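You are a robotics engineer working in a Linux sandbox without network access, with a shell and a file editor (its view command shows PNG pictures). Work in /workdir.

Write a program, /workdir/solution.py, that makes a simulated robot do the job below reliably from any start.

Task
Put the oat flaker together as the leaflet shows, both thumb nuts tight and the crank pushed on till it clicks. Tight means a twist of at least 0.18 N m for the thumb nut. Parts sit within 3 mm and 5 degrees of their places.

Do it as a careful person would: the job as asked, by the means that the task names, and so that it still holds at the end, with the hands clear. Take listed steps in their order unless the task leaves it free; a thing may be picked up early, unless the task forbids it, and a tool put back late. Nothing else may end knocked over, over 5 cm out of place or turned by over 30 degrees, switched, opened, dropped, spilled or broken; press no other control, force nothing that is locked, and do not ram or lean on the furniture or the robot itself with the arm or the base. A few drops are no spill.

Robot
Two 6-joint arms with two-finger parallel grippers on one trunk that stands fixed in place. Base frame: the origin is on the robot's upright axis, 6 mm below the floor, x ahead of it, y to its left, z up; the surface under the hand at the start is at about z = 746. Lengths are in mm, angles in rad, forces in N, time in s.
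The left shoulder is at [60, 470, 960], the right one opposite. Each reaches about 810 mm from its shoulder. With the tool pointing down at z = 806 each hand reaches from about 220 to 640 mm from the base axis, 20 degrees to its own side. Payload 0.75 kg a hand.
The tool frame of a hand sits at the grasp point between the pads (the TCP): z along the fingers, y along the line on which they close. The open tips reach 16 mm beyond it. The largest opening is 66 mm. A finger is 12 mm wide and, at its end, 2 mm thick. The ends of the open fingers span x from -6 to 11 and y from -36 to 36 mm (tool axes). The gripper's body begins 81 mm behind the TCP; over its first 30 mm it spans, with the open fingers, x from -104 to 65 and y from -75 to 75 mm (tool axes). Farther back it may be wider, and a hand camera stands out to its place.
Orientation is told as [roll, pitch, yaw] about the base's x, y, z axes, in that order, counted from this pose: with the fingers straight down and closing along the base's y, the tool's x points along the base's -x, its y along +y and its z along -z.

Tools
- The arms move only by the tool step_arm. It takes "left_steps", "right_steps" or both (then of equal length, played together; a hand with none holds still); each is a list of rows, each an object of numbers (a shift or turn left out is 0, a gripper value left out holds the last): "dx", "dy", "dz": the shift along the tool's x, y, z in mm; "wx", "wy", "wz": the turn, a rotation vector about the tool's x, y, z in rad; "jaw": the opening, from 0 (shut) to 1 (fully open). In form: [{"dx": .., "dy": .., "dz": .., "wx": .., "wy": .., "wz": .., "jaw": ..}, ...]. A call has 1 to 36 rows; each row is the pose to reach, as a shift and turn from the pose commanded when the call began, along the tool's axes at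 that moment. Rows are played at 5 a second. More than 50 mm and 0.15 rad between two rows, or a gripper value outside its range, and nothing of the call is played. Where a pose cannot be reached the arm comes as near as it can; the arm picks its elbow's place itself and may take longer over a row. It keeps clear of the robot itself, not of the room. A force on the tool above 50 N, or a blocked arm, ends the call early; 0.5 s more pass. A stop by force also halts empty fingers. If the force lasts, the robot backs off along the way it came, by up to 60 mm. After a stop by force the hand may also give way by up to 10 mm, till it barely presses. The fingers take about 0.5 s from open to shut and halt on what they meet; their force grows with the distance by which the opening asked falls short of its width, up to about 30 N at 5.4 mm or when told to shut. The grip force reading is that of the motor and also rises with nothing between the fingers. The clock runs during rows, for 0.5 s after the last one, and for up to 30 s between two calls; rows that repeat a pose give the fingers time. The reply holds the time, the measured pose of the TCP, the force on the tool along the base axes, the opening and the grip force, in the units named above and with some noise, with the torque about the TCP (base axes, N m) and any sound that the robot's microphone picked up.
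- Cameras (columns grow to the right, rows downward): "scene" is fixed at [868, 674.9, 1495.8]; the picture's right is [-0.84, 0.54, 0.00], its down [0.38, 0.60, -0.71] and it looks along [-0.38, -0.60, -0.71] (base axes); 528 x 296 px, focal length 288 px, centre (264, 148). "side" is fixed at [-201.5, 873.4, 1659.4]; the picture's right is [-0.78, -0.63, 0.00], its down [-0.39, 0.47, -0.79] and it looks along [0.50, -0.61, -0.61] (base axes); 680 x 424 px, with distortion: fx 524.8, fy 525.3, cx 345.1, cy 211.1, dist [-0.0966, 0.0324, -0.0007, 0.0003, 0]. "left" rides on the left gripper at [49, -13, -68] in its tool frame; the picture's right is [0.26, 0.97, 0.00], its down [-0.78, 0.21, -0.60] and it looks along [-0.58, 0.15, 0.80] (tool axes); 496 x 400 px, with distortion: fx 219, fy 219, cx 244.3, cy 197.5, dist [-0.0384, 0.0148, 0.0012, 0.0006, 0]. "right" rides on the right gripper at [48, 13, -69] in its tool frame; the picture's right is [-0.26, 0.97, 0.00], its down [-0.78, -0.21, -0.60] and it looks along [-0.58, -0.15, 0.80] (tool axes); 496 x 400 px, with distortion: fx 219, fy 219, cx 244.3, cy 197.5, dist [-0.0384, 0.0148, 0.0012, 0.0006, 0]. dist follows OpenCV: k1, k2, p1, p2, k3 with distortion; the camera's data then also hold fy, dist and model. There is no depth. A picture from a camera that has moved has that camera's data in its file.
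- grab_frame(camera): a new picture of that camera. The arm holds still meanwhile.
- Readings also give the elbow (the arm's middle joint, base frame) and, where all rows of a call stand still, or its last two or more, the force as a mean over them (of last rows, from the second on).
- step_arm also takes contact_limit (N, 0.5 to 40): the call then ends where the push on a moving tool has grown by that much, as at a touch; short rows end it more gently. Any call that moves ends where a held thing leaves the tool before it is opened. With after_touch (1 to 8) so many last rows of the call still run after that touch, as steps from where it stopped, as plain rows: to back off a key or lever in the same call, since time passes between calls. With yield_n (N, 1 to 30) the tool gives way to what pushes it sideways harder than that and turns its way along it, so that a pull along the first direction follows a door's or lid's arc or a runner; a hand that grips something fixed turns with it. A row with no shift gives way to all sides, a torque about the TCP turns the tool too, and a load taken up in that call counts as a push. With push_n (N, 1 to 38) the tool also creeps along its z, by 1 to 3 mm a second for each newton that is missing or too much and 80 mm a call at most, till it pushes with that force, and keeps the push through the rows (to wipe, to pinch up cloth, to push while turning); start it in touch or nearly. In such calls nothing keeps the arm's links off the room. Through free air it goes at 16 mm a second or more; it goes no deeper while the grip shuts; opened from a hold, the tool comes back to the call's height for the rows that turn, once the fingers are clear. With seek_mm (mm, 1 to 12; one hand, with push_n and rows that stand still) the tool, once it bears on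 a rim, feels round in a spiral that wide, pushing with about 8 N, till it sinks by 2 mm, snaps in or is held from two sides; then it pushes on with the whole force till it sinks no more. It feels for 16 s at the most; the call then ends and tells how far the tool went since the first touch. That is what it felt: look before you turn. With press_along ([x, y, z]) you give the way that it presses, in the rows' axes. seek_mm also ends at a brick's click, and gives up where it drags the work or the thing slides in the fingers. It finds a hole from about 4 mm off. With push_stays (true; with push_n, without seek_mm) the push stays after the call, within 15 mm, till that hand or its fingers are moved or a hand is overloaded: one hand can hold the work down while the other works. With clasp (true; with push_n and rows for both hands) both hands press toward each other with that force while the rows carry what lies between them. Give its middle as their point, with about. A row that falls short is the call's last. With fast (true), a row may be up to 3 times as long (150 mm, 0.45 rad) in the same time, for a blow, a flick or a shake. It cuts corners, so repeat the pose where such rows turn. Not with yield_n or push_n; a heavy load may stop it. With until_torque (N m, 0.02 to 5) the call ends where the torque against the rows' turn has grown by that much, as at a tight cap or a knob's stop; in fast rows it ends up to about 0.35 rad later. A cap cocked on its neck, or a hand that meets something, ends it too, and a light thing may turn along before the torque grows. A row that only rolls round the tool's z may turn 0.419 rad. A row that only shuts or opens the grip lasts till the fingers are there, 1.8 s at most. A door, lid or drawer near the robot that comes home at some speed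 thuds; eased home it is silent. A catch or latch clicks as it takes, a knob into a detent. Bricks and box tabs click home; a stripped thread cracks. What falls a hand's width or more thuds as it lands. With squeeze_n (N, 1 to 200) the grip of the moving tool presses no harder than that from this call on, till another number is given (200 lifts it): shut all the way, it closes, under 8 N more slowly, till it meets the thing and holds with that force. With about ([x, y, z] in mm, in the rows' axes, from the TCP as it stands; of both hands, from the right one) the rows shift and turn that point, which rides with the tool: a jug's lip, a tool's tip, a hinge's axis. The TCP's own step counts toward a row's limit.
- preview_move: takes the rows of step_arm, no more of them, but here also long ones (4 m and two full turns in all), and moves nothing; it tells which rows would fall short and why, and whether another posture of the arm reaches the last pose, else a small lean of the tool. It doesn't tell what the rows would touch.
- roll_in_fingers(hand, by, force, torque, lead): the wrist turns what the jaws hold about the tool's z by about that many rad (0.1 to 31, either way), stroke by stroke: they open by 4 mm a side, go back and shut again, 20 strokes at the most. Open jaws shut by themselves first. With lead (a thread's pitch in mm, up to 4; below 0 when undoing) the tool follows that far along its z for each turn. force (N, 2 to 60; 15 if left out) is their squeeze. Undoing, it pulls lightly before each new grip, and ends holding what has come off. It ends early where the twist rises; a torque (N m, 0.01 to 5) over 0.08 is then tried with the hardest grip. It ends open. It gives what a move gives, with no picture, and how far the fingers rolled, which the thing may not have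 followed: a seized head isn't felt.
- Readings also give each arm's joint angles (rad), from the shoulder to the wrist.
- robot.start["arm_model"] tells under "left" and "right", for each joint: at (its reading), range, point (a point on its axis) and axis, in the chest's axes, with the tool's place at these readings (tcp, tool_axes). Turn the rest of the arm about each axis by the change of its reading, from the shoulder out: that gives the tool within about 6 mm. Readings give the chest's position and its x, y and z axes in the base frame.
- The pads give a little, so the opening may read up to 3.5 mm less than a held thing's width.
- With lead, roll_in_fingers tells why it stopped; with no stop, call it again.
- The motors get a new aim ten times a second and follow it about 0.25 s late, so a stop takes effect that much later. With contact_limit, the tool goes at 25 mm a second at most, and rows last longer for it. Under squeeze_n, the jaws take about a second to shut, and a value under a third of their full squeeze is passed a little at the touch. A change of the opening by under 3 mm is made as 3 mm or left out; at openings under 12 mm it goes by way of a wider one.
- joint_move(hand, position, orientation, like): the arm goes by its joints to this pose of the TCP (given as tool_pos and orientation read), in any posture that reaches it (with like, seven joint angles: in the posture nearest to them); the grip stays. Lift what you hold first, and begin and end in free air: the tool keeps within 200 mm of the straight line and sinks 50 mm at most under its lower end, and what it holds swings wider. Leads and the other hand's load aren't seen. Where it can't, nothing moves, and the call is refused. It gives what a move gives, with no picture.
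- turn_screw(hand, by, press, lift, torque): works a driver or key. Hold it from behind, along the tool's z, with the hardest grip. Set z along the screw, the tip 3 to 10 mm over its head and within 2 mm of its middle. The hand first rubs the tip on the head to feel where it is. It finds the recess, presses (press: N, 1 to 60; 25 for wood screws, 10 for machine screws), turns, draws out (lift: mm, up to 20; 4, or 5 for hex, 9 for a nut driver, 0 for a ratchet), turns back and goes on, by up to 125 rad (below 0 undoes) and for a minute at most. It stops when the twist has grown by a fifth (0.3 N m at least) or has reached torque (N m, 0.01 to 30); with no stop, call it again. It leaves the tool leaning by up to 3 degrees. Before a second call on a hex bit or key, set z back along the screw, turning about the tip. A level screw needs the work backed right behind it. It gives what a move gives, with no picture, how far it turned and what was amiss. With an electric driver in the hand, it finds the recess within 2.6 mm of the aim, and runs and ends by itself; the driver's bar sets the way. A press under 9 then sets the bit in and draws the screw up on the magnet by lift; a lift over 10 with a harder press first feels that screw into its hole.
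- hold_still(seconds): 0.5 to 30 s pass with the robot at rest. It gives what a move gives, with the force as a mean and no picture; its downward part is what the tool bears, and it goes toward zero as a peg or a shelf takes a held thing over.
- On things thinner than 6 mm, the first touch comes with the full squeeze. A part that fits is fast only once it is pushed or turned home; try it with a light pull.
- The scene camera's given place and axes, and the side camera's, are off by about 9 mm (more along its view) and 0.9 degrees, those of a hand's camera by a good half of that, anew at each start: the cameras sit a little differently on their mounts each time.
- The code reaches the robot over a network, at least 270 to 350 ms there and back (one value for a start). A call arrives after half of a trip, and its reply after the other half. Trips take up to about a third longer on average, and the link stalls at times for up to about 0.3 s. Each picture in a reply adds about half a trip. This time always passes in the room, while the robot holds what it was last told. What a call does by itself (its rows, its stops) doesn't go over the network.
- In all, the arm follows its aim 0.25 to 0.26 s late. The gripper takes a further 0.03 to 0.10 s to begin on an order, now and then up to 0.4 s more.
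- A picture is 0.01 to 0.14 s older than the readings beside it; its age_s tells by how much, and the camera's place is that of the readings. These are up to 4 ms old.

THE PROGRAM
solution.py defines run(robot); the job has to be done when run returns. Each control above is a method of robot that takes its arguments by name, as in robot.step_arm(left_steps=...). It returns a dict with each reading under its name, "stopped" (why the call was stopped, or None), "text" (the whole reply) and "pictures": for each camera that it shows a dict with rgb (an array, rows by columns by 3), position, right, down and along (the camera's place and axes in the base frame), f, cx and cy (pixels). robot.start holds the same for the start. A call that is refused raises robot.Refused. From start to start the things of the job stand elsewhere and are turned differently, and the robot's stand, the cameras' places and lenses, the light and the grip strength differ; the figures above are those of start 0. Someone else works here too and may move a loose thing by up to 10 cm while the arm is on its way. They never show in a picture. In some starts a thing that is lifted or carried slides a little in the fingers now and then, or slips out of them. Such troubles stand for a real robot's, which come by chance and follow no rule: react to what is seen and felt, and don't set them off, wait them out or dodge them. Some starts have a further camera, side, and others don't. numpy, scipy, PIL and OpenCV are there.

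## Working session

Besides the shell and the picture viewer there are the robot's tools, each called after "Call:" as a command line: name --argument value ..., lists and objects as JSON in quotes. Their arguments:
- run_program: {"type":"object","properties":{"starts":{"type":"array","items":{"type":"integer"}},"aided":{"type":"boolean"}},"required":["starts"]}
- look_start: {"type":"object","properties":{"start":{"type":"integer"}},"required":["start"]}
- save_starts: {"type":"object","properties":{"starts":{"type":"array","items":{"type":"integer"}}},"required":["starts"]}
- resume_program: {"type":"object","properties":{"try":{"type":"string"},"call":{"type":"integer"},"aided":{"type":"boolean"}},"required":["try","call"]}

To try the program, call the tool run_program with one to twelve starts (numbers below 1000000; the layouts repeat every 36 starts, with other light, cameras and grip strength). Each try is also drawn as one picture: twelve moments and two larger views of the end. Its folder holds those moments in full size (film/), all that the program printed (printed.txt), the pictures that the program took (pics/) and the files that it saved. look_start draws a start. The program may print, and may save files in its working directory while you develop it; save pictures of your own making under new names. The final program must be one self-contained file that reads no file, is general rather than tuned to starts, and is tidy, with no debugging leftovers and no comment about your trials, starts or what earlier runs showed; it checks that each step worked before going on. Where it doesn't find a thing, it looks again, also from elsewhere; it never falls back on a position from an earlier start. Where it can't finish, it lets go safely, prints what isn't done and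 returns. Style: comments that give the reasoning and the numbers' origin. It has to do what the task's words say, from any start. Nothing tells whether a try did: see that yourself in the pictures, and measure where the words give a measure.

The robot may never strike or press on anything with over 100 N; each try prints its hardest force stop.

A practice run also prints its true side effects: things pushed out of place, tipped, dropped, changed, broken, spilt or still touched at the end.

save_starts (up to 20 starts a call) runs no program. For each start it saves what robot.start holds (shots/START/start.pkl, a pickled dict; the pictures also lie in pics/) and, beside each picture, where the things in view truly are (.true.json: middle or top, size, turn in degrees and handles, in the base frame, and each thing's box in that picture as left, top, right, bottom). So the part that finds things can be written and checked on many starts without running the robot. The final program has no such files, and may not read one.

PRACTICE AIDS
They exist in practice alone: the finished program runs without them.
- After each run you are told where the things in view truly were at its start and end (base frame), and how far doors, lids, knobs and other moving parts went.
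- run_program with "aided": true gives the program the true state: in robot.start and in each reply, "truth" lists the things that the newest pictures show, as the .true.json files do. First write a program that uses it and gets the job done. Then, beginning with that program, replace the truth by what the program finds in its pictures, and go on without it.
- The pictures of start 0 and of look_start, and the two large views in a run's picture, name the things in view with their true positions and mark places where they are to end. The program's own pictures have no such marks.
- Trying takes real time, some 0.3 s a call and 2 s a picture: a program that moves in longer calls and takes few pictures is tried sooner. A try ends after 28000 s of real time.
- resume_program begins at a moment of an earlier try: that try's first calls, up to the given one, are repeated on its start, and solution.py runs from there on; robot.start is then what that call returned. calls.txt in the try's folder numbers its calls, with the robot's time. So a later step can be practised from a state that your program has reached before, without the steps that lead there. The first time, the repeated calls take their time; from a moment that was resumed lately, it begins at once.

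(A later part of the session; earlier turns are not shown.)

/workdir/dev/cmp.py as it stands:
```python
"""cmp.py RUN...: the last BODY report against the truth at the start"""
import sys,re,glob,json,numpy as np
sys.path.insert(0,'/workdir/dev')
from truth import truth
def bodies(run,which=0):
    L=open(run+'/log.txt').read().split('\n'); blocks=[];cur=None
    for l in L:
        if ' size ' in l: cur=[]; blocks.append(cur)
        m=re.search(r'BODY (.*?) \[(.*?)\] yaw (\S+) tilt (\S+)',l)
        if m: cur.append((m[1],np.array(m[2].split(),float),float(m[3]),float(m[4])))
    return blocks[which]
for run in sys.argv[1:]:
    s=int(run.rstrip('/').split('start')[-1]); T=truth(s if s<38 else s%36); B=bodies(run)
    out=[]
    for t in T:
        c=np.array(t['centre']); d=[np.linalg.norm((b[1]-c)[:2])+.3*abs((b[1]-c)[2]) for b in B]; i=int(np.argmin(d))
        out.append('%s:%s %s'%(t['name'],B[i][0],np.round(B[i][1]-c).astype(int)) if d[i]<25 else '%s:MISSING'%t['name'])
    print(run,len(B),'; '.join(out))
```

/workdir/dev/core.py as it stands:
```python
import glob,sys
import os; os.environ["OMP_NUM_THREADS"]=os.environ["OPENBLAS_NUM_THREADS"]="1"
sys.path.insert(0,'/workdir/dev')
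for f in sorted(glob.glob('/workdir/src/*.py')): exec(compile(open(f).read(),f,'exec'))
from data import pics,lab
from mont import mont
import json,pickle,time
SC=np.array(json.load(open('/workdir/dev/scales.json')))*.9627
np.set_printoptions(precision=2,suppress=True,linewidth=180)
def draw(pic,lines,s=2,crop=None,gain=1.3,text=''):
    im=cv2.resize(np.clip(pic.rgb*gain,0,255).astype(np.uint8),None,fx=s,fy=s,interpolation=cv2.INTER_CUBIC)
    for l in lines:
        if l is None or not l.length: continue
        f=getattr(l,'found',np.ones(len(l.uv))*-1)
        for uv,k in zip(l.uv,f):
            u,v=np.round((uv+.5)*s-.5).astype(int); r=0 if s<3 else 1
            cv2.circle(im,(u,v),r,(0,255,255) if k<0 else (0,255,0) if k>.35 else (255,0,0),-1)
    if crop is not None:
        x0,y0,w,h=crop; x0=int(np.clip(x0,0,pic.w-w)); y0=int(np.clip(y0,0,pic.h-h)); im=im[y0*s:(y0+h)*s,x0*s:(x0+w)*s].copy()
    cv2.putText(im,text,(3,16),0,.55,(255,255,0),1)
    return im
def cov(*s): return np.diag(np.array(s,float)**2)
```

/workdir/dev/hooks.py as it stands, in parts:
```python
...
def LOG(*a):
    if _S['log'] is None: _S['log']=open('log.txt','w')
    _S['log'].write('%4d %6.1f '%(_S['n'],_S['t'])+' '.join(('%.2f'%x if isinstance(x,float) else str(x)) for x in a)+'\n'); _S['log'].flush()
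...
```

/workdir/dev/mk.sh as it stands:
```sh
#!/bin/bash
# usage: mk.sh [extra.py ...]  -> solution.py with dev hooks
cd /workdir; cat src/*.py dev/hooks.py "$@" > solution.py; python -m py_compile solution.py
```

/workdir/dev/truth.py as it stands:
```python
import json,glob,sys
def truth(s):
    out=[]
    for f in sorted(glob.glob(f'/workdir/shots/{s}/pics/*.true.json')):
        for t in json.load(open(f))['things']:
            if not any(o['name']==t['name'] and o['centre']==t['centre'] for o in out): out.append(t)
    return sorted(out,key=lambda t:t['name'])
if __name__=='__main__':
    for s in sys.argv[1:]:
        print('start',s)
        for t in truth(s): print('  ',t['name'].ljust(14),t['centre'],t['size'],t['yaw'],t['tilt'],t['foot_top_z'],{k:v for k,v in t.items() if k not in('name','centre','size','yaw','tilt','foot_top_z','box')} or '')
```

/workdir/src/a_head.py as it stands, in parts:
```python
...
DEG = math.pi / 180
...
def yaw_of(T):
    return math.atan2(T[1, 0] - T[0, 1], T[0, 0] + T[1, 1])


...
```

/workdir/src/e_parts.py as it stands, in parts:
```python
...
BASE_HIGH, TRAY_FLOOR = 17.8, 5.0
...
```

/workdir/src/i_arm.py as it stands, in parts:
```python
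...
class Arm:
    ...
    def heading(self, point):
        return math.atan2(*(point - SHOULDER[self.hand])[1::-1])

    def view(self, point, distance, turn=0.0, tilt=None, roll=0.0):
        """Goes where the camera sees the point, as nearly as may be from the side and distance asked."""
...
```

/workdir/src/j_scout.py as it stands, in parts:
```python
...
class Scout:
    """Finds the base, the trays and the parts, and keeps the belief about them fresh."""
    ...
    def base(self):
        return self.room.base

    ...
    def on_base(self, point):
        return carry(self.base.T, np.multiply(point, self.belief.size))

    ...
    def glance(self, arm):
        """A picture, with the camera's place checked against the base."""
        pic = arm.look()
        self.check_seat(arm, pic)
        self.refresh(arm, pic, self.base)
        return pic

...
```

View /workdir/dev/m.png

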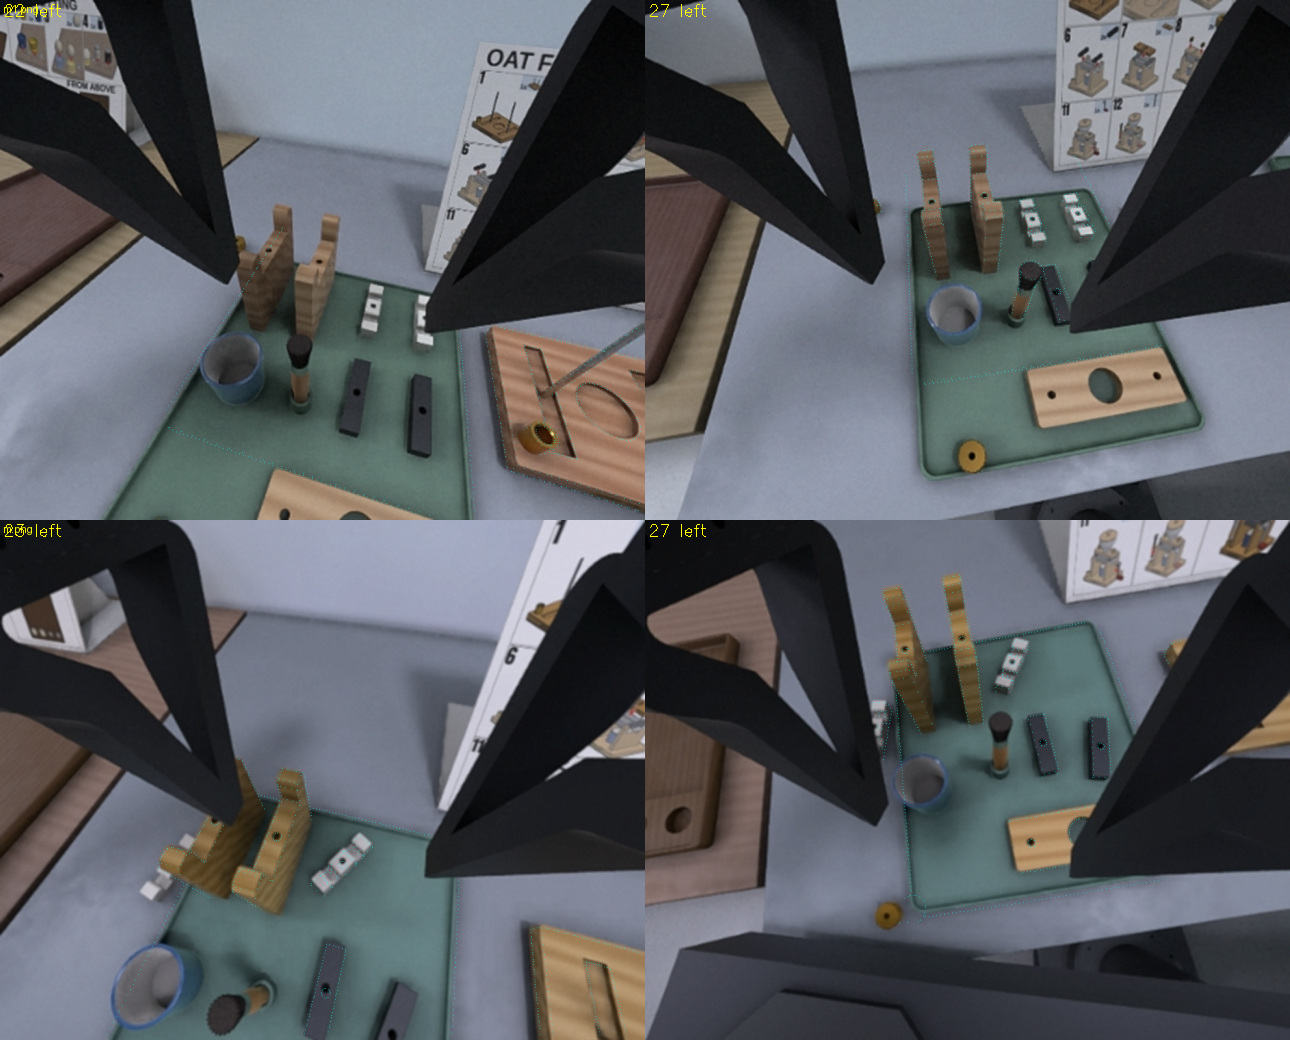

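```bash
cd /workdir
cat > dev/x1.py <<'EOF'
def _survey(self, arm):
    side = 1 if arm.hand == "left" else -1
    for ahead, out, turn, tilt in ((-130, 250, -.3, 0), (-130, 420, .2, 0), (50, 420, .4, 10), (50, 250, -.4, 10), (-40, 330, .9, 25), (-40, 330, -.8, 25)):
        centre = self.on_base((ahead, side * out, -BASE_HIGH))
        try: arm.view(centre, 300, yaw_of(self.base.T) - arm.heading(centre) + side * turn, tilt * DEG)
        except Trouble as e: LOG('TROUBLE',e); continue
        LOG('SURVEY'); self.glance(arm)
Scout.survey=_survey
EOF
dev/mk.sh dev/x1.py
```

```text
(no output)
```

Call:
run_program --starts '[1,2,3,4,5,7,8,9,10,14]'

```text
start 1: the program ran to its end; ended at 101 s after 50 calls; force stops 0; side effects: none; picture: runs/011_start1/film.png
truly, at the start (base frame, mm): flaker side middle [536.0, 425.0, 793.0], turned -82.0 degrees; bearing block middle [590.0, 306.0, 747.0], turned 164.0 degrees; bearing clamp middle [456.0, 161.0, 741.0], turned -95.0 degrees; flaker side middle [544.0, 368.0, 793.0], turned -82.0 degrees; bearing block middle [639.0, 354.0, 743.0], turned -170.0 degrees; bearing clamp middle [413.0, 262.0, 745.0], turned 15.0 degrees; flake cup middle [428.0, 420.0, 763.0], turned -123.0 degrees; top plate middle [358.0, 252.0, 744.0], turned -82.0 degrees; flaker brush middle [432.0, 334.0, 794.0], turned -82.0 degrees; short roller middle [411.0, -304.0, 759.0], turned -173.0 degrees; long roller middle [484.0, -307.0, 759.0], turned -173.0 degrees; hopper middle [609.0, -256.0, 779.0], turned -83.0 degrees; hopper lid middle [643.0, -393.0, 756.0], turned 148.0 degrees; thumb nut middle [512.0, 273.0, 746.0], turned -76.0 degrees; thumb nut middle [283.0, 288.0, 742.0], turned -63.0 degrees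; crank middle [456.0, -436.0, 748.0], turned 7.0 degrees
truly, at the end (base frame, mm): flaker side middle [536.0, 425.0, 793.0], turned -82.0 degrees; bearing block middle [590.0, 306.0, 747.0], turned 164.0 degrees; bearing clamp middle [456.0, 161.0, 741.0], turned -95.0 degrees; flaker side middle [544.0, 368.0, 793.0], turned -82.0 degrees; bearing block middle [639.0, 354.0, 743.0], turned -170.0 degrees; bearing clamp middle [413.0, 262.0, 745.0], turned 15.0 degrees; flake cup middle [428.0, 420.0, 763.0], turned -123.0 degrees; top plate middle [358.0, 252.0, 744.0], turned -82.0 degrees; flaker brush middle [432.0, 334.0, 794.0], turned -82.0 degrees; short roller middle [411.0, -304.0, 759.0], turned -173.0 degrees; long roller middle [484.0, -307.0, 759.0], turned -173.0 degrees; hopper middle [609.0, -256.0, 779.0], turned -83.0 degrees; hopper lid middle [643.0, -393.0, 756.0], turned 148.0 degrees; thumb nut middle [512.0, 273.0, 746.0], turned -76.0 degrees; thumb nut middle [283.0, 288.0, 742.0], turned -63.0 degrees; crank middle [456.0, -436.0, 748.0], turned 7.0 degrees

start 2: the program ran to its end; ended at 99 s after 50 calls; force stops 0; side effects: none; picture: runs/011_start2/film.png
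truly, at the start (base frame, mm): flaker side middle [561.0, 251.0, 799.0], turned -99.0 degrees; bearing block middle [552.0, 127.0, 754.0], turned -99.0 degrees; bearing clamp middle [467.0, 146.0, 752.0], turned -87.0 degrees; flaker side middle [552.0, 195.0, 799.0], turned -99.0 degrees; bearing block middle [462.0, 73.0, 754.0], turned -117.0 degrees; bearing clamp middle [413.0, 25.0, 747.0], turned 82.0 degrees; flake cup middle [449.0, 259.0, 769.0], turned -99.0 degrees; top plate middle [344.0, 140.0, 751.0], turned -99.0 degrees; flaker brush middle [436.0, 195.0, 800.0], turned -99.0 degrees; short roller middle [250.0, -410.0, 765.0], turned 168.0 degrees; long roller middle [318.0, -436.0, 765.0], turned 168.0 degrees; hopper middle [466.0, -391.0, 785.0], turned -8.0 degrees; hopper lid middle [438.0, -534.0, 763.0], turned 10.0 degrees; thumb nut middle [450.0, 329.0, 748.0], turned 22.0 degrees; thumb nut middle [590.0, 306.0, 748.0], turned -150.0 degrees; crank middle [252.0, -547.0, 755.0], turned -12.0 degrees
truly, at the end (base frame, mm): flaker side middle [561.0, 251.0, 799.0], turned -99.0 degrees; bearing block middle [552.0, 127.0, 754.0], turned -99.0 degrees; bearing clamp middle [467.0, 146.0, 752.0], turned -87.0 degrees; flaker side middle [552.0, 195.0, 799.0], turned -99.0 degrees; bearing block middle [462.0, 73.0, 754.0], turned -117.0 degrees; bearing clamp middle [413.0, 25.0, 747.0], turned 82.0 degrees; flake cup middle [449.0, 259.0, 769.0], turned -99.0 degrees; top plate middle [344.0, 140.0, 751.0], turned -99.0 degrees; flaker brush middle [436.0, 195.0, 800.0], turned -99.0 degrees; short roller middle [250.0, -410.0, 765.0], turned 168.0 degrees; long roller middle [318.0, -436.0, 765.0], turned 168.0 degrees; hopper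 middle [466.0, -391.0, 785.0], turned -8.0 degrees; hopper lid middle [438.0, -534.0, 763.0], turned 10.0 degrees; thumb nut middle [450.0, 329.0, 748.0], turned 22.0 degrees; thumb nut middle [590.0, 306.0, 748.0], turned -150.0 degrees; crank middle [252.0, -547.0, 755.0], turned -12.0 degrees

start 3: the program ran to its end; ended at 100 s after 50 calls; force stops 0; side effects: none; picture: runs/011_start3/film.png
truly, at the start (base frame, mm): flaker side middle [550.0, 333.0, 789.0], turned -90.0 degrees; bearing block middle [658.0, 166.0, 740.0], turned 0.0 degrees; bearing clamp middle [538.0, 202.0, 742.0], turned 130.0 degrees; flaker side middle [550.0, 276.0, 789.0], turned -90.0 degrees; bearing block middle [428.0, 187.0, 744.0], turned 91.0 degrees; bearing clamp middle [471.0, 128.0, 742.0], turned 77.0 degrees; flake cup middle [440.0, 324.0, 759.0], turned -90.0 degrees; top plate middle [355.0, 192.0, 741.0], turned -90.0 degrees; flaker brush middle [437.0, 260.0, 789.0], turned -90.0 degrees; short roller middle [364.0, -377.0, 755.0], turned 176.0 degrees; long roller middle [434.0, -393.0, 755.0], turned 176.0 degrees; hopper middle [562.0, -367.0, 775.0], turned -94.0 degrees; hopper lid middle [576.0, -519.0, 753.0], turned 132.0 degrees; thumb nut middle [576.0, 49.0, 739.0], turned -162.0 degrees; thumb nut middle [327.0, 277.0, 743.0], turned -174.0 degrees; crank middle [384.0, -511.0, 745.0], turned -4.0 degrees
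truly, at the end (base frame, mm): flaker side middle [550.0, 333.0, 789.0], turned -90.0 degrees; bearing block middle [658.0, 166.0, 740.0], turned 0.0 degrees; bearing clamp middle [538.0, 202.0, 742.0], turned 130.0 degrees; flaker side middle [550.0, 276.0, 789.0], turned -90.0 degrees; bearing block middle [428.0, 187.0, 744.0], turned 91.0 degrees; bearing clamp middle [471.0, 128.0, 742.0], turned 77.0 degrees; flake cup middle [440.0, 324.0, 759.0], turned -90.0 degrees; top plate middle [355.0, 192.0, 741.0], turned -90.0 degrees; flaker brush middle [437.0, 260.0, 789.0], turned -90.0 degrees; short roller middle [364.0, -377.0, 755.0], turned 176.0 degrees; long roller middle [434.0, -393.0, 755.0], turned 176.0 degrees; hopper middle [562.0, -367.0, 775.0], turned -94.0 degrees; hopper lid middle [576.0, -519.0, 753.0], turned 132.0 degrees; thumb nut middle [576.0, 49.0, 739.0], turned -162.0 degrees; thumb nut middle [327.0, 277.0, 743.0], turned -174.0 degrees; crank middle [384.0, -511.0, 745.0], turned -4.0 degrees

start 4: the program ran to its end; ended at 103 s after 50 calls; force stops 0; side effects: none; picture: runs/011_start4/film.png
truly, at the start (base frame, mm): flaker side middle [614.0, 247.0, 795.0], turned -98.0 degrees; bearing block middle [607.0, 120.0, 749.0], turned -98.0 degrees; bearing clamp middle [523.0, 119.0, 747.0], turned -57.0 degrees; flaker side middle [606.0, 189.0, 795.0], turned -98.0 degrees; bearing block middle [598.0, 56.0, 749.0], turned -98.0 degrees; bearing clamp middle [491.0, 71.0, 747.0], turned -98.0 degrees; flake cup middle [486.0, 256.0, 765.0], turned -177.0 degrees; top plate middle [393.0, 129.0, 746.0], turned -98.0 degrees; flaker brush middle [487.0, 188.0, 796.0], turned -98.0 degrees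; short roller middle [310.0, -359.0, 760.0], turned 167.0 degrees; long roller middle [379.0, -386.0, 760.0], turned 167.0 degrees; hopper middle [535.0, -346.0, 781.0], turned -146.0 degrees; hopper lid middle [491.0, -513.0, 758.0], turned -103.0 degrees; thumb nut middle [405.0, 333.0, 745.0], turned -160.0 degrees; thumb nut middle [339.0, 269.0, 743.0], turned -89.0 degrees; crank middle [309.0, -499.0, 750.0], turned -13.0 degrees
truly, at the end (base frame, mm): flaker side middle [614.0, 247.0, 795.0], turned -98.0 degrees; bearing block middle [607.0, 120.0, 749.0], turned -98.0 degrees; bearing clamp middle [523.0, 119.0, 747.0], turned -57.0 degrees; flaker side middle [606.0, 189.0, 795.0], turned -98.0 degrees; bearing block middle [598.0, 56.0, 749.0], turned -98.0 degrees; bearing clamp middle [491.0, 71.0, 747.0], turned -98.0 degrees; flake cup middle [486.0, 256.0, 765.0], turned -177.0 degrees; top plate middle [393.0, 129.0, 746.0], turned -98.0 degrees; flaker brush middle [487.0, 188.0, 796.0], turned -98.0 degrees; short roller middle [310.0, -359.0, 760.0], turned 167.0 degrees; long roller middle [379.0, -386.0, 760.0], turned 167.0 degrees; hopper middle [535.0, -346.0, 781.0], turned -146.0 degrees; hopper lid middle [491.0, -513.0, 758.0], turned -103.0 degrees; thumb nut middle [405.0, 333.0, 745.0], turned -160.0 degrees; thumb nut middle [339.0, 269.0, 743.0], turned -89.0 degrees; crank middle [309.0, -499.0, 750.0], turned -13.0 degrees

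start 5: the program ran to its end; ended at 101 s after 50 calls; force stops 0; side effects: none; picture: runs/011_start5/film.png
truly, at the start (base frame, mm): flaker side middle [576.0, 358.0, 805.0], turned -93.0 degrees; bearing block middle [549.0, 107.0, 753.0], turned 85.0 degrees; bearing clamp middle [473.0, 235.0, 756.0], turned -93.0 degrees; flaker side middle [574.0, 299.0, 805.0], turned -93.0 degrees; bearing block middle [578.0, 166.0, 758.0], turned -93.0 degrees; bearing clamp middle [292.0, 171.0, 751.0], turned -179.0 degrees; flake cup middle [420.0, 375.0, 774.0], turned -105.0 degrees; top plate middle [367.0, 220.0, 755.0], turned -93.0 degrees; flaker brush middle [455.0, 286.0, 805.0], turned -93.0 degrees; short roller middle [319.0, -277.0, 770.0], turned -179.0 degrees; long roller middle [393.0, -288.0, 770.0], turned -179.0 degrees; hopper middle [490.0, -229.0, 790.0], turned -82.0 degrees; hopper lid middle [491.0, -409.0, 767.0], turned -17.0 degrees; thumb nut middle [573.0, 239.0, 757.0], turned 134.0 degrees; thumb nut middle [301.0, 420.0, 752.0], turned -107.0 degrees; crank middle [350.0, -414.0, 759.0], turned 1.0 degrees
truly, at the end (base frame, mm): flaker side middle [576.0, 358.0, 805.0], turned -93.0 degrees; bearing block middle [549.0, 107.0, 753.0], turned 85.0 degrees; bearing clamp middle [473.0, 235.0, 756.0], turned -93.0 degrees; flaker side middle [574.0, 299.0, 805.0], turned -93.0 degrees; bearing block middle [578.0, 166.0, 758.0], turned -93.0 degrees; bearing clamp middle [292.0, 171.0, 751.0], turned -179.0 degrees; flake cup middle [420.0, 375.0, 774.0], turned -105.0 degrees; top plate middle [367.0, 220.0, 755.0], turned -93.0 degrees; flaker brush middle [455.0, 286.0, 805.0], turned -93.0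 degrees; short roller middle [319.0, -277.0, 770.0], turned -179.0 degrees; long roller middle [393.0, -288.0, 770.0], turned -179.0 degrees; hopper middle [490.0, -229.0, 790.0], turned -82.0 degrees; hopper lid middle [491.0, -409.0, 767.0], turned -17.0 degrees; thumb nut middle [573.0, 239.0, 757.0], turned 134.0 degrees; thumb nut middle [301.0, 420.0, 752.0], turned -107.0 degrees; crank middle [350.0, -414.0, 759.0], turned 1.0 degrees

start 7: the program ran to its end; ended at 105 s after 50 calls; force stops 0; side effects: none; picture: runs/011_start7/film.png
truly, at the start (base frame, mm): flaker side middle [509.0, 395.0, 799.0], turned -87.0 degrees; bearing block middle [525.0, 268.0, 752.0], turned -87.0 degrees; bearing clamp middle [417.0, 263.0, 750.0], turned -87.0 degrees; flaker side middle [512.0, 336.0, 799.0], turned -87.0 degrees; bearing block middle [528.0, 204.0, 752.0], turned -87.0 degrees; bearing clamp middle [411.0, 190.0, 750.0], turned -121.0 degrees; flake cup middle [410.0, 372.0, 768.0], turned 16.0 degrees; top plate middle [313.0, 238.0, 749.0], turned -87.0 degrees; flaker brush middle [395.0, 313.0, 799.0], turned -87.0 degrees; short roller middle [342.0, -286.0, 764.0], turned -173.0 degrees; long roller middle [416.0, -288.0, 764.0], turned -173.0 degrees; hopper middle [538.0, -195.0, 785.0], turned 76.0 degrees; hopper lid middle [518.0, -370.0, 761.0], turned -178.0 degrees; thumb nut middle [503.0, 477.0, 746.0], turned -177.0 degrees; thumb nut middle [288.0, 387.0, 751.0], turned 179.0 degrees; crank middle [389.0, -418.0, 753.0], turned 7.0 degrees
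truly, at the end (base frame, mm): flaker side middle [509.0, 395.0, 799.0], turned -87.0 degrees; bearing block middle [525.0, 268.0, 752.0], turned -87.0 degrees; bearing clamp middle [417.0, 263.0, 750.0], turned -87.0 degrees; flaker side middle [512.0, 336.0, 799.0], turned -87.0 degrees; bearing block middle [528.0, 204.0, 752.0], turned -87.0 degrees; bearing clamp middle [411.0, 190.0, 750.0], turned -121.0 degrees; flake cup middle [410.0, 372.0, 768.0], turned 16.0 degrees; top plate middle [313.0, 238.0, 749.0], turned -87.0 degrees; flaker brush middle [395.0, 313.0, 799.0], turned -87.0 degrees; short roller middle [342.0, -286.0, 764.0], turned -173.0 degrees; long roller middle [416.0, -288.0, 764.0], turned -173.0 degrees; hopper middle [538.0, -195.0, 785.0], turned 76.0 degrees; hopper lid middle [518.0, -370.0, 761.0], turned -178.0 degrees; thumb nut middle [503.0, 477.0, 746.0], turned -177.0 degrees; thumb nut middle [288.0, 387.0, 751.0], turned 179.0 degrees; crank middle [389.0, -418.0, 753.0], turned 7.0 degrees

start 8: the program ran to its end; ended at 101 s after 50 calls; force stops 0; side effects: none; picture: runs/011_start8/film.png
truly, at the start (base frame, mm): flaker side middle [508.0, 402.0, 805.0], turned -73.0 degrees; bearing block middle [508.0, 492.0, 755.0], turned 103.0 degrees; bearing clamp middle [536.0, 270.0, 758.0], turned -44.0 degrees; flaker side middle [525.0, 348.0, 805.0], turned -73.0 degrees; bearing block middle [570.0, 203.0, 760.0], turned -75.0 degrees; bearing clamp middle [473.0, 198.0, 758.0], turned -73.0 degrees; flake cup middle [405.0, 360.0, 775.0], turned -73.0 degrees; top plate middle [364.0, 209.0, 757.0], turned -73.0 degrees; flaker brush middle [422.0, 298.0, 805.0], turned -73.0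 degrees; short roller middle [424.0, -270.0, 771.0], turned -169.0 degrees; long roller middle [496.0, -268.0, 771.0], turned -169.0 degrees; hopper middle [582.0, -171.0, 791.0], turned 62.0 degrees; hopper lid middle [648.0, -311.0, 768.0], turned -154.0 degrees; thumb nut middle [292.0, 323.0, 760.0], turned -69.0 degrees; thumb nut middle [310.0, 449.0, 754.0], turned -76.0 degrees; crank middle [477.0, -395.0, 761.0], turned 11.0 degrees
truly, at the end (base frame, mm): flaker side middle [508.0, 402.0, 805.0], turned -73.0 degrees; bearing block middle [508.0, 492.0, 755.0], turned 103.0 degrees; bearing clamp middle [536.0, 270.0, 758.0], turned -44.0 degrees; flaker side middle [525.0, 348.0, 805.0], turned -73.0 degrees; bearing block middle [570.0, 203.0, 760.0], turned -75.0 degrees; bearing clamp middle [473.0, 198.0, 758.0], turned -73.0 degrees; flake cup middle [405.0, 360.0, 775.0], turned -73.0 degrees; top plate middle [364.0, 209.0, 757.0], turned -73.0 degrees; flaker brush middle [422.0, 298.0, 805.0], turned -73.0 degrees; short roller middle [424.0, -270.0, 771.0], turned -169.0 degrees; long roller middle [496.0, -268.0, 771.0], turned -169.0 degrees; hopper middle [582.0, -171.0, 791.0], turned 62.0 degrees; hopper lid middle [648.0, -311.0, 768.0], turned -154.0 degrees; thumb nut middle [292.0, 323.0, 760.0], turned -69.0 degrees; thumb nut middle [310.0, 449.0, 754.0], turned -76.0 degrees; crank middle [477.0, -395.0, 761.0], turned 11.0 degrees

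start 9: the program ran to its end; ended at 105 s after 50 calls; force stops 0; side effects: none; picture: runs/011_start9/film.png
truly, at the start (base frame, mm): flaker side middle [531.0, 396.0, 804.0], turned -84.0 degrees; bearing block middle [622.0, 406.0, 753.0], turned -154.0 degrees; bearing clamp middle [275.0, 238.0, 752.0], turned -170.0 degrees; flaker side middle [537.0, 338.0, 804.0], turned -84.0 degrees; bearing block middle [442.0, 130.0, 753.0], turned -89.0 degrees; bearing clamp middle [558.0, 284.0, 756.0], turned -27.0 degrees; flake cup middle [419.0, 375.0, 774.0], turned -84.0 degrees; top plate middle [346.0, 231.0, 755.0], turned -84.0 degrees; flaker brush middle [423.0, 309.0, 805.0], turned -84.0 degrees; short roller middle [391.0, -317.0, 770.0], turned -173.0 degrees; long roller middle [465.0, -320.0, 770.0], turned -173.0 degrees; hopper middle [558.0, -234.0, 790.0], turned -71.0 degrees; hopper lid middle [610.0, -401.0, 767.0], turned -83.0 degrees; thumb nut middle [345.0, 441.0, 753.0], turned -28.0 degrees; thumb nut middle [451.0, 206.0, 757.0], turned -115.0 degrees; crank middle [436.0, -448.0, 759.0], turned 7.0 degrees
truly, at the end (base frame, mm): flaker side middle [531.0, 396.0, 804.0], turned -84.0 degrees; bearing block middle [622.0, 406.0, 753.0], turned -154.0 degrees; bearing clamp middle [275.0, 238.0, 752.0], turned -170.0 degrees; flaker side middle [537.0, 338.0, 804.0], turned -84.0 degrees; bearing block middle [442.0, 130.0, 753.0], turned -89.0 degrees; bearing clamp middle [558.0, 284.0, 756.0], turned -27.0 degrees; flake cup middle [419.0, 375.0, 774.0], turned -84.0 degrees; top plate middle [346.0, 231.0, 755.0], turned -84.0 degrees; flaker brush middle [423.0, 309.0, 805.0], turned -84.0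 degrees; short roller middle [391.0, -317.0, 770.0], turned -173.0 degrees; long roller middle [465.0, -320.0, 770.0], turned -173.0 degrees; hopper middle [558.0, -234.0, 790.0], turned -71.0 degrees; hopper lid middle [610.0, -401.0, 767.0], turned -83.0 degrees; thumb nut middle [345.0, 441.0, 753.0], turned -28.0 degrees; thumb nut middle [451.0, 206.0, 757.0], turned -115.0 degrees; crank middle [436.0, -448.0, 759.0], turned 7.0 degrees

start 10: the program ran to its end; ended at 103 s after 50 calls; force stops 0; side effects: none; picture: runs/011_start10/film.png
truly, at the start (base frame, mm): flaker side middle [480.0, 353.0, 792.0], turned -77.0 degrees; bearing block middle [517.0, 237.0, 748.0], turned -77.0 degrees; bearing clamp middle [417.0, 214.0, 746.0], turned -77.0 degrees; flaker side middle [493.0, 298.0, 792.0], turned -77.0 degrees; bearing block middle [535.0, 192.0, 748.0], turned -60.0 degrees; bearing clamp middle [431.0, 155.0, 746.0], turned -77.0 degrees; flake cup middle [328.0, 304.0, 763.0], turned -56.0 degrees; top plate middle [324.0, 173.0, 745.0], turned -77.0 degrees; flaker brush middle [388.0, 257.0, 793.0], turned -77.0 degrees; short roller middle [397.0, -229.0, 759.0], turned -164.0 degrees; long roller middle [468.0, -221.0, 759.0], turned -164.0 degrees; hopper middle [579.0, -154.0, 779.0], turned -74.0 degrees; hopper lid middle [641.0, -292.0, 756.0], turned 61.0 degrees; thumb nut middle [233.0, 207.0, 742.0], turned 146.0 degrees; thumb nut middle [230.0, 312.0, 744.0], turned -23.0 degrees; crank middle [460.0, -347.0, 749.0], turned 16.0 degrees
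truly, at the end (base frame, mm): flaker side middle [480.0, 353.0, 792.0], turned -77.0 degrees; bearing block middle [517.0, 237.0, 748.0], turned -77.0 degrees; bearing clamp middle [417.0, 214.0, 746.0], turned -77.0 degrees; flaker side middle [493.0, 298.0, 792.0], turned -77.0 degrees; bearing block middle [535.0, 192.0, 748.0], turned -60.0 degrees; bearing clamp middle [431.0, 155.0, 746.0], turned -77.0 degrees; flake cup middle [328.0, 304.0, 763.0], turned -56.0 degrees; top plate middle [324.0, 173.0, 745.0], turned -77.0 degrees; flaker brush middle [388.0, 257.0, 793.0], turned -77.0 degrees; short roller middle [397.0, -229.0, 759.0], turned -164.0 degrees; long roller middle [468.0, -221.0, 759.0], turned -164.0 degrees; hopper middle [579.0, -154.0, 779.0], turned -74.0 degrees; hopper lid middle [641.0, -292.0, 756.0], turned 61.0 degrees; thumb nut middle [233.0, 207.0, 742.0], turned 146.0 degrees; thumb nut middle [230.0, 312.0, 744.0], turned -23.0 degrees; crank middle [460.0, -347.0, 749.0], turned 16.0 degrees

start 14: the program ran to its end; ended at 102 s after 50 calls; force stops 0; side effects: none; picture: runs/011_start14/film.png
truly, at the start (base frame, mm): flaker side middle [447.0, 263.0, 789.0], turned -92.0 degrees; bearing block middle [449.0, 136.0, 745.0], turned 156.0 degrees; bearing clamp middle [383.0, 136.0, 743.0], turned 133.0 degrees; flaker side middle [445.0, 207.0, 789.0], turned -92.0 degrees; bearing block middle [450.0, 82.0, 745.0], turned -92.0 degrees; bearing clamp middle [348.0, 86.0, 743.0], turned -92.0 degrees; flake cup middle [338.0, 257.0, 759.0], turned -92.0 degrees; top plate middle [250.0, 131.0, 742.0], turned -92.0 degrees; flaker brush middle [333.0, 195.0, 789.0], turned -92.0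 degrees; short roller middle [271.0, -390.0, 756.0], turned 180.0 degrees; long roller middle [340.0, -402.0, 756.0], turned 180.0 degrees; hopper middle [465.0, -369.0, 775.0], turned -90.0 degrees; hopper lid middle [461.0, -514.0, 753.0], turned -136.0 degrees; thumb nut middle [316.0, 345.0, 739.0], turned -138.0 degrees; thumb nut middle [569.0, 267.0, 739.0], turned -72.0 degrees; crank middle [298.0, -520.0, 746.0], turned 0.0 degrees
truly, at the end (base frame, mm): flaker side middle [447.0, 263.0, 789.0], turned -92.0 degrees; bearing block middle [449.0, 136.0, 745.0], turned 156.0 degrees; bearing clamp middle [383.0, 136.0, 743.0], turned 133.0 degrees; flaker side middle [445.0, 207.0, 789.0], turned -92.0 degrees; bearing block middle [450.0, 82.0, 745.0], turned -92.0 degrees; bearing clamp middle [348.0, 86.0, 743.0], turned -92.0 degrees; flake cup middle [338.0, 257.0, 759.0], turned -92.0 degrees; top plate middle [250.0, 131.0, 742.0], turned -92.0 degrees; flaker brush middle [333.0, 195.0, 789.0], turned -92.0 degrees; short roller middle [271.0, -390.0, 756.0], turned 180.0 degrees; long roller middle [340.0, -402.0, 756.0], turned 180.0 degrees; hopper middle [465.0, -369.0, 775.0], turned -90.0 degrees; hopper lid middle [461.0, -514.0, 753.0], turned -136.0 degrees; thumb nut middle [316.0, 345.0, 739.0], turned -138.0 degrees; thumb nut middle [569.0, 267.0, 739.0], turned -72.0 degrees; crank middle [298.0, -520.0, 746.0], turned 0.0 degrees
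```

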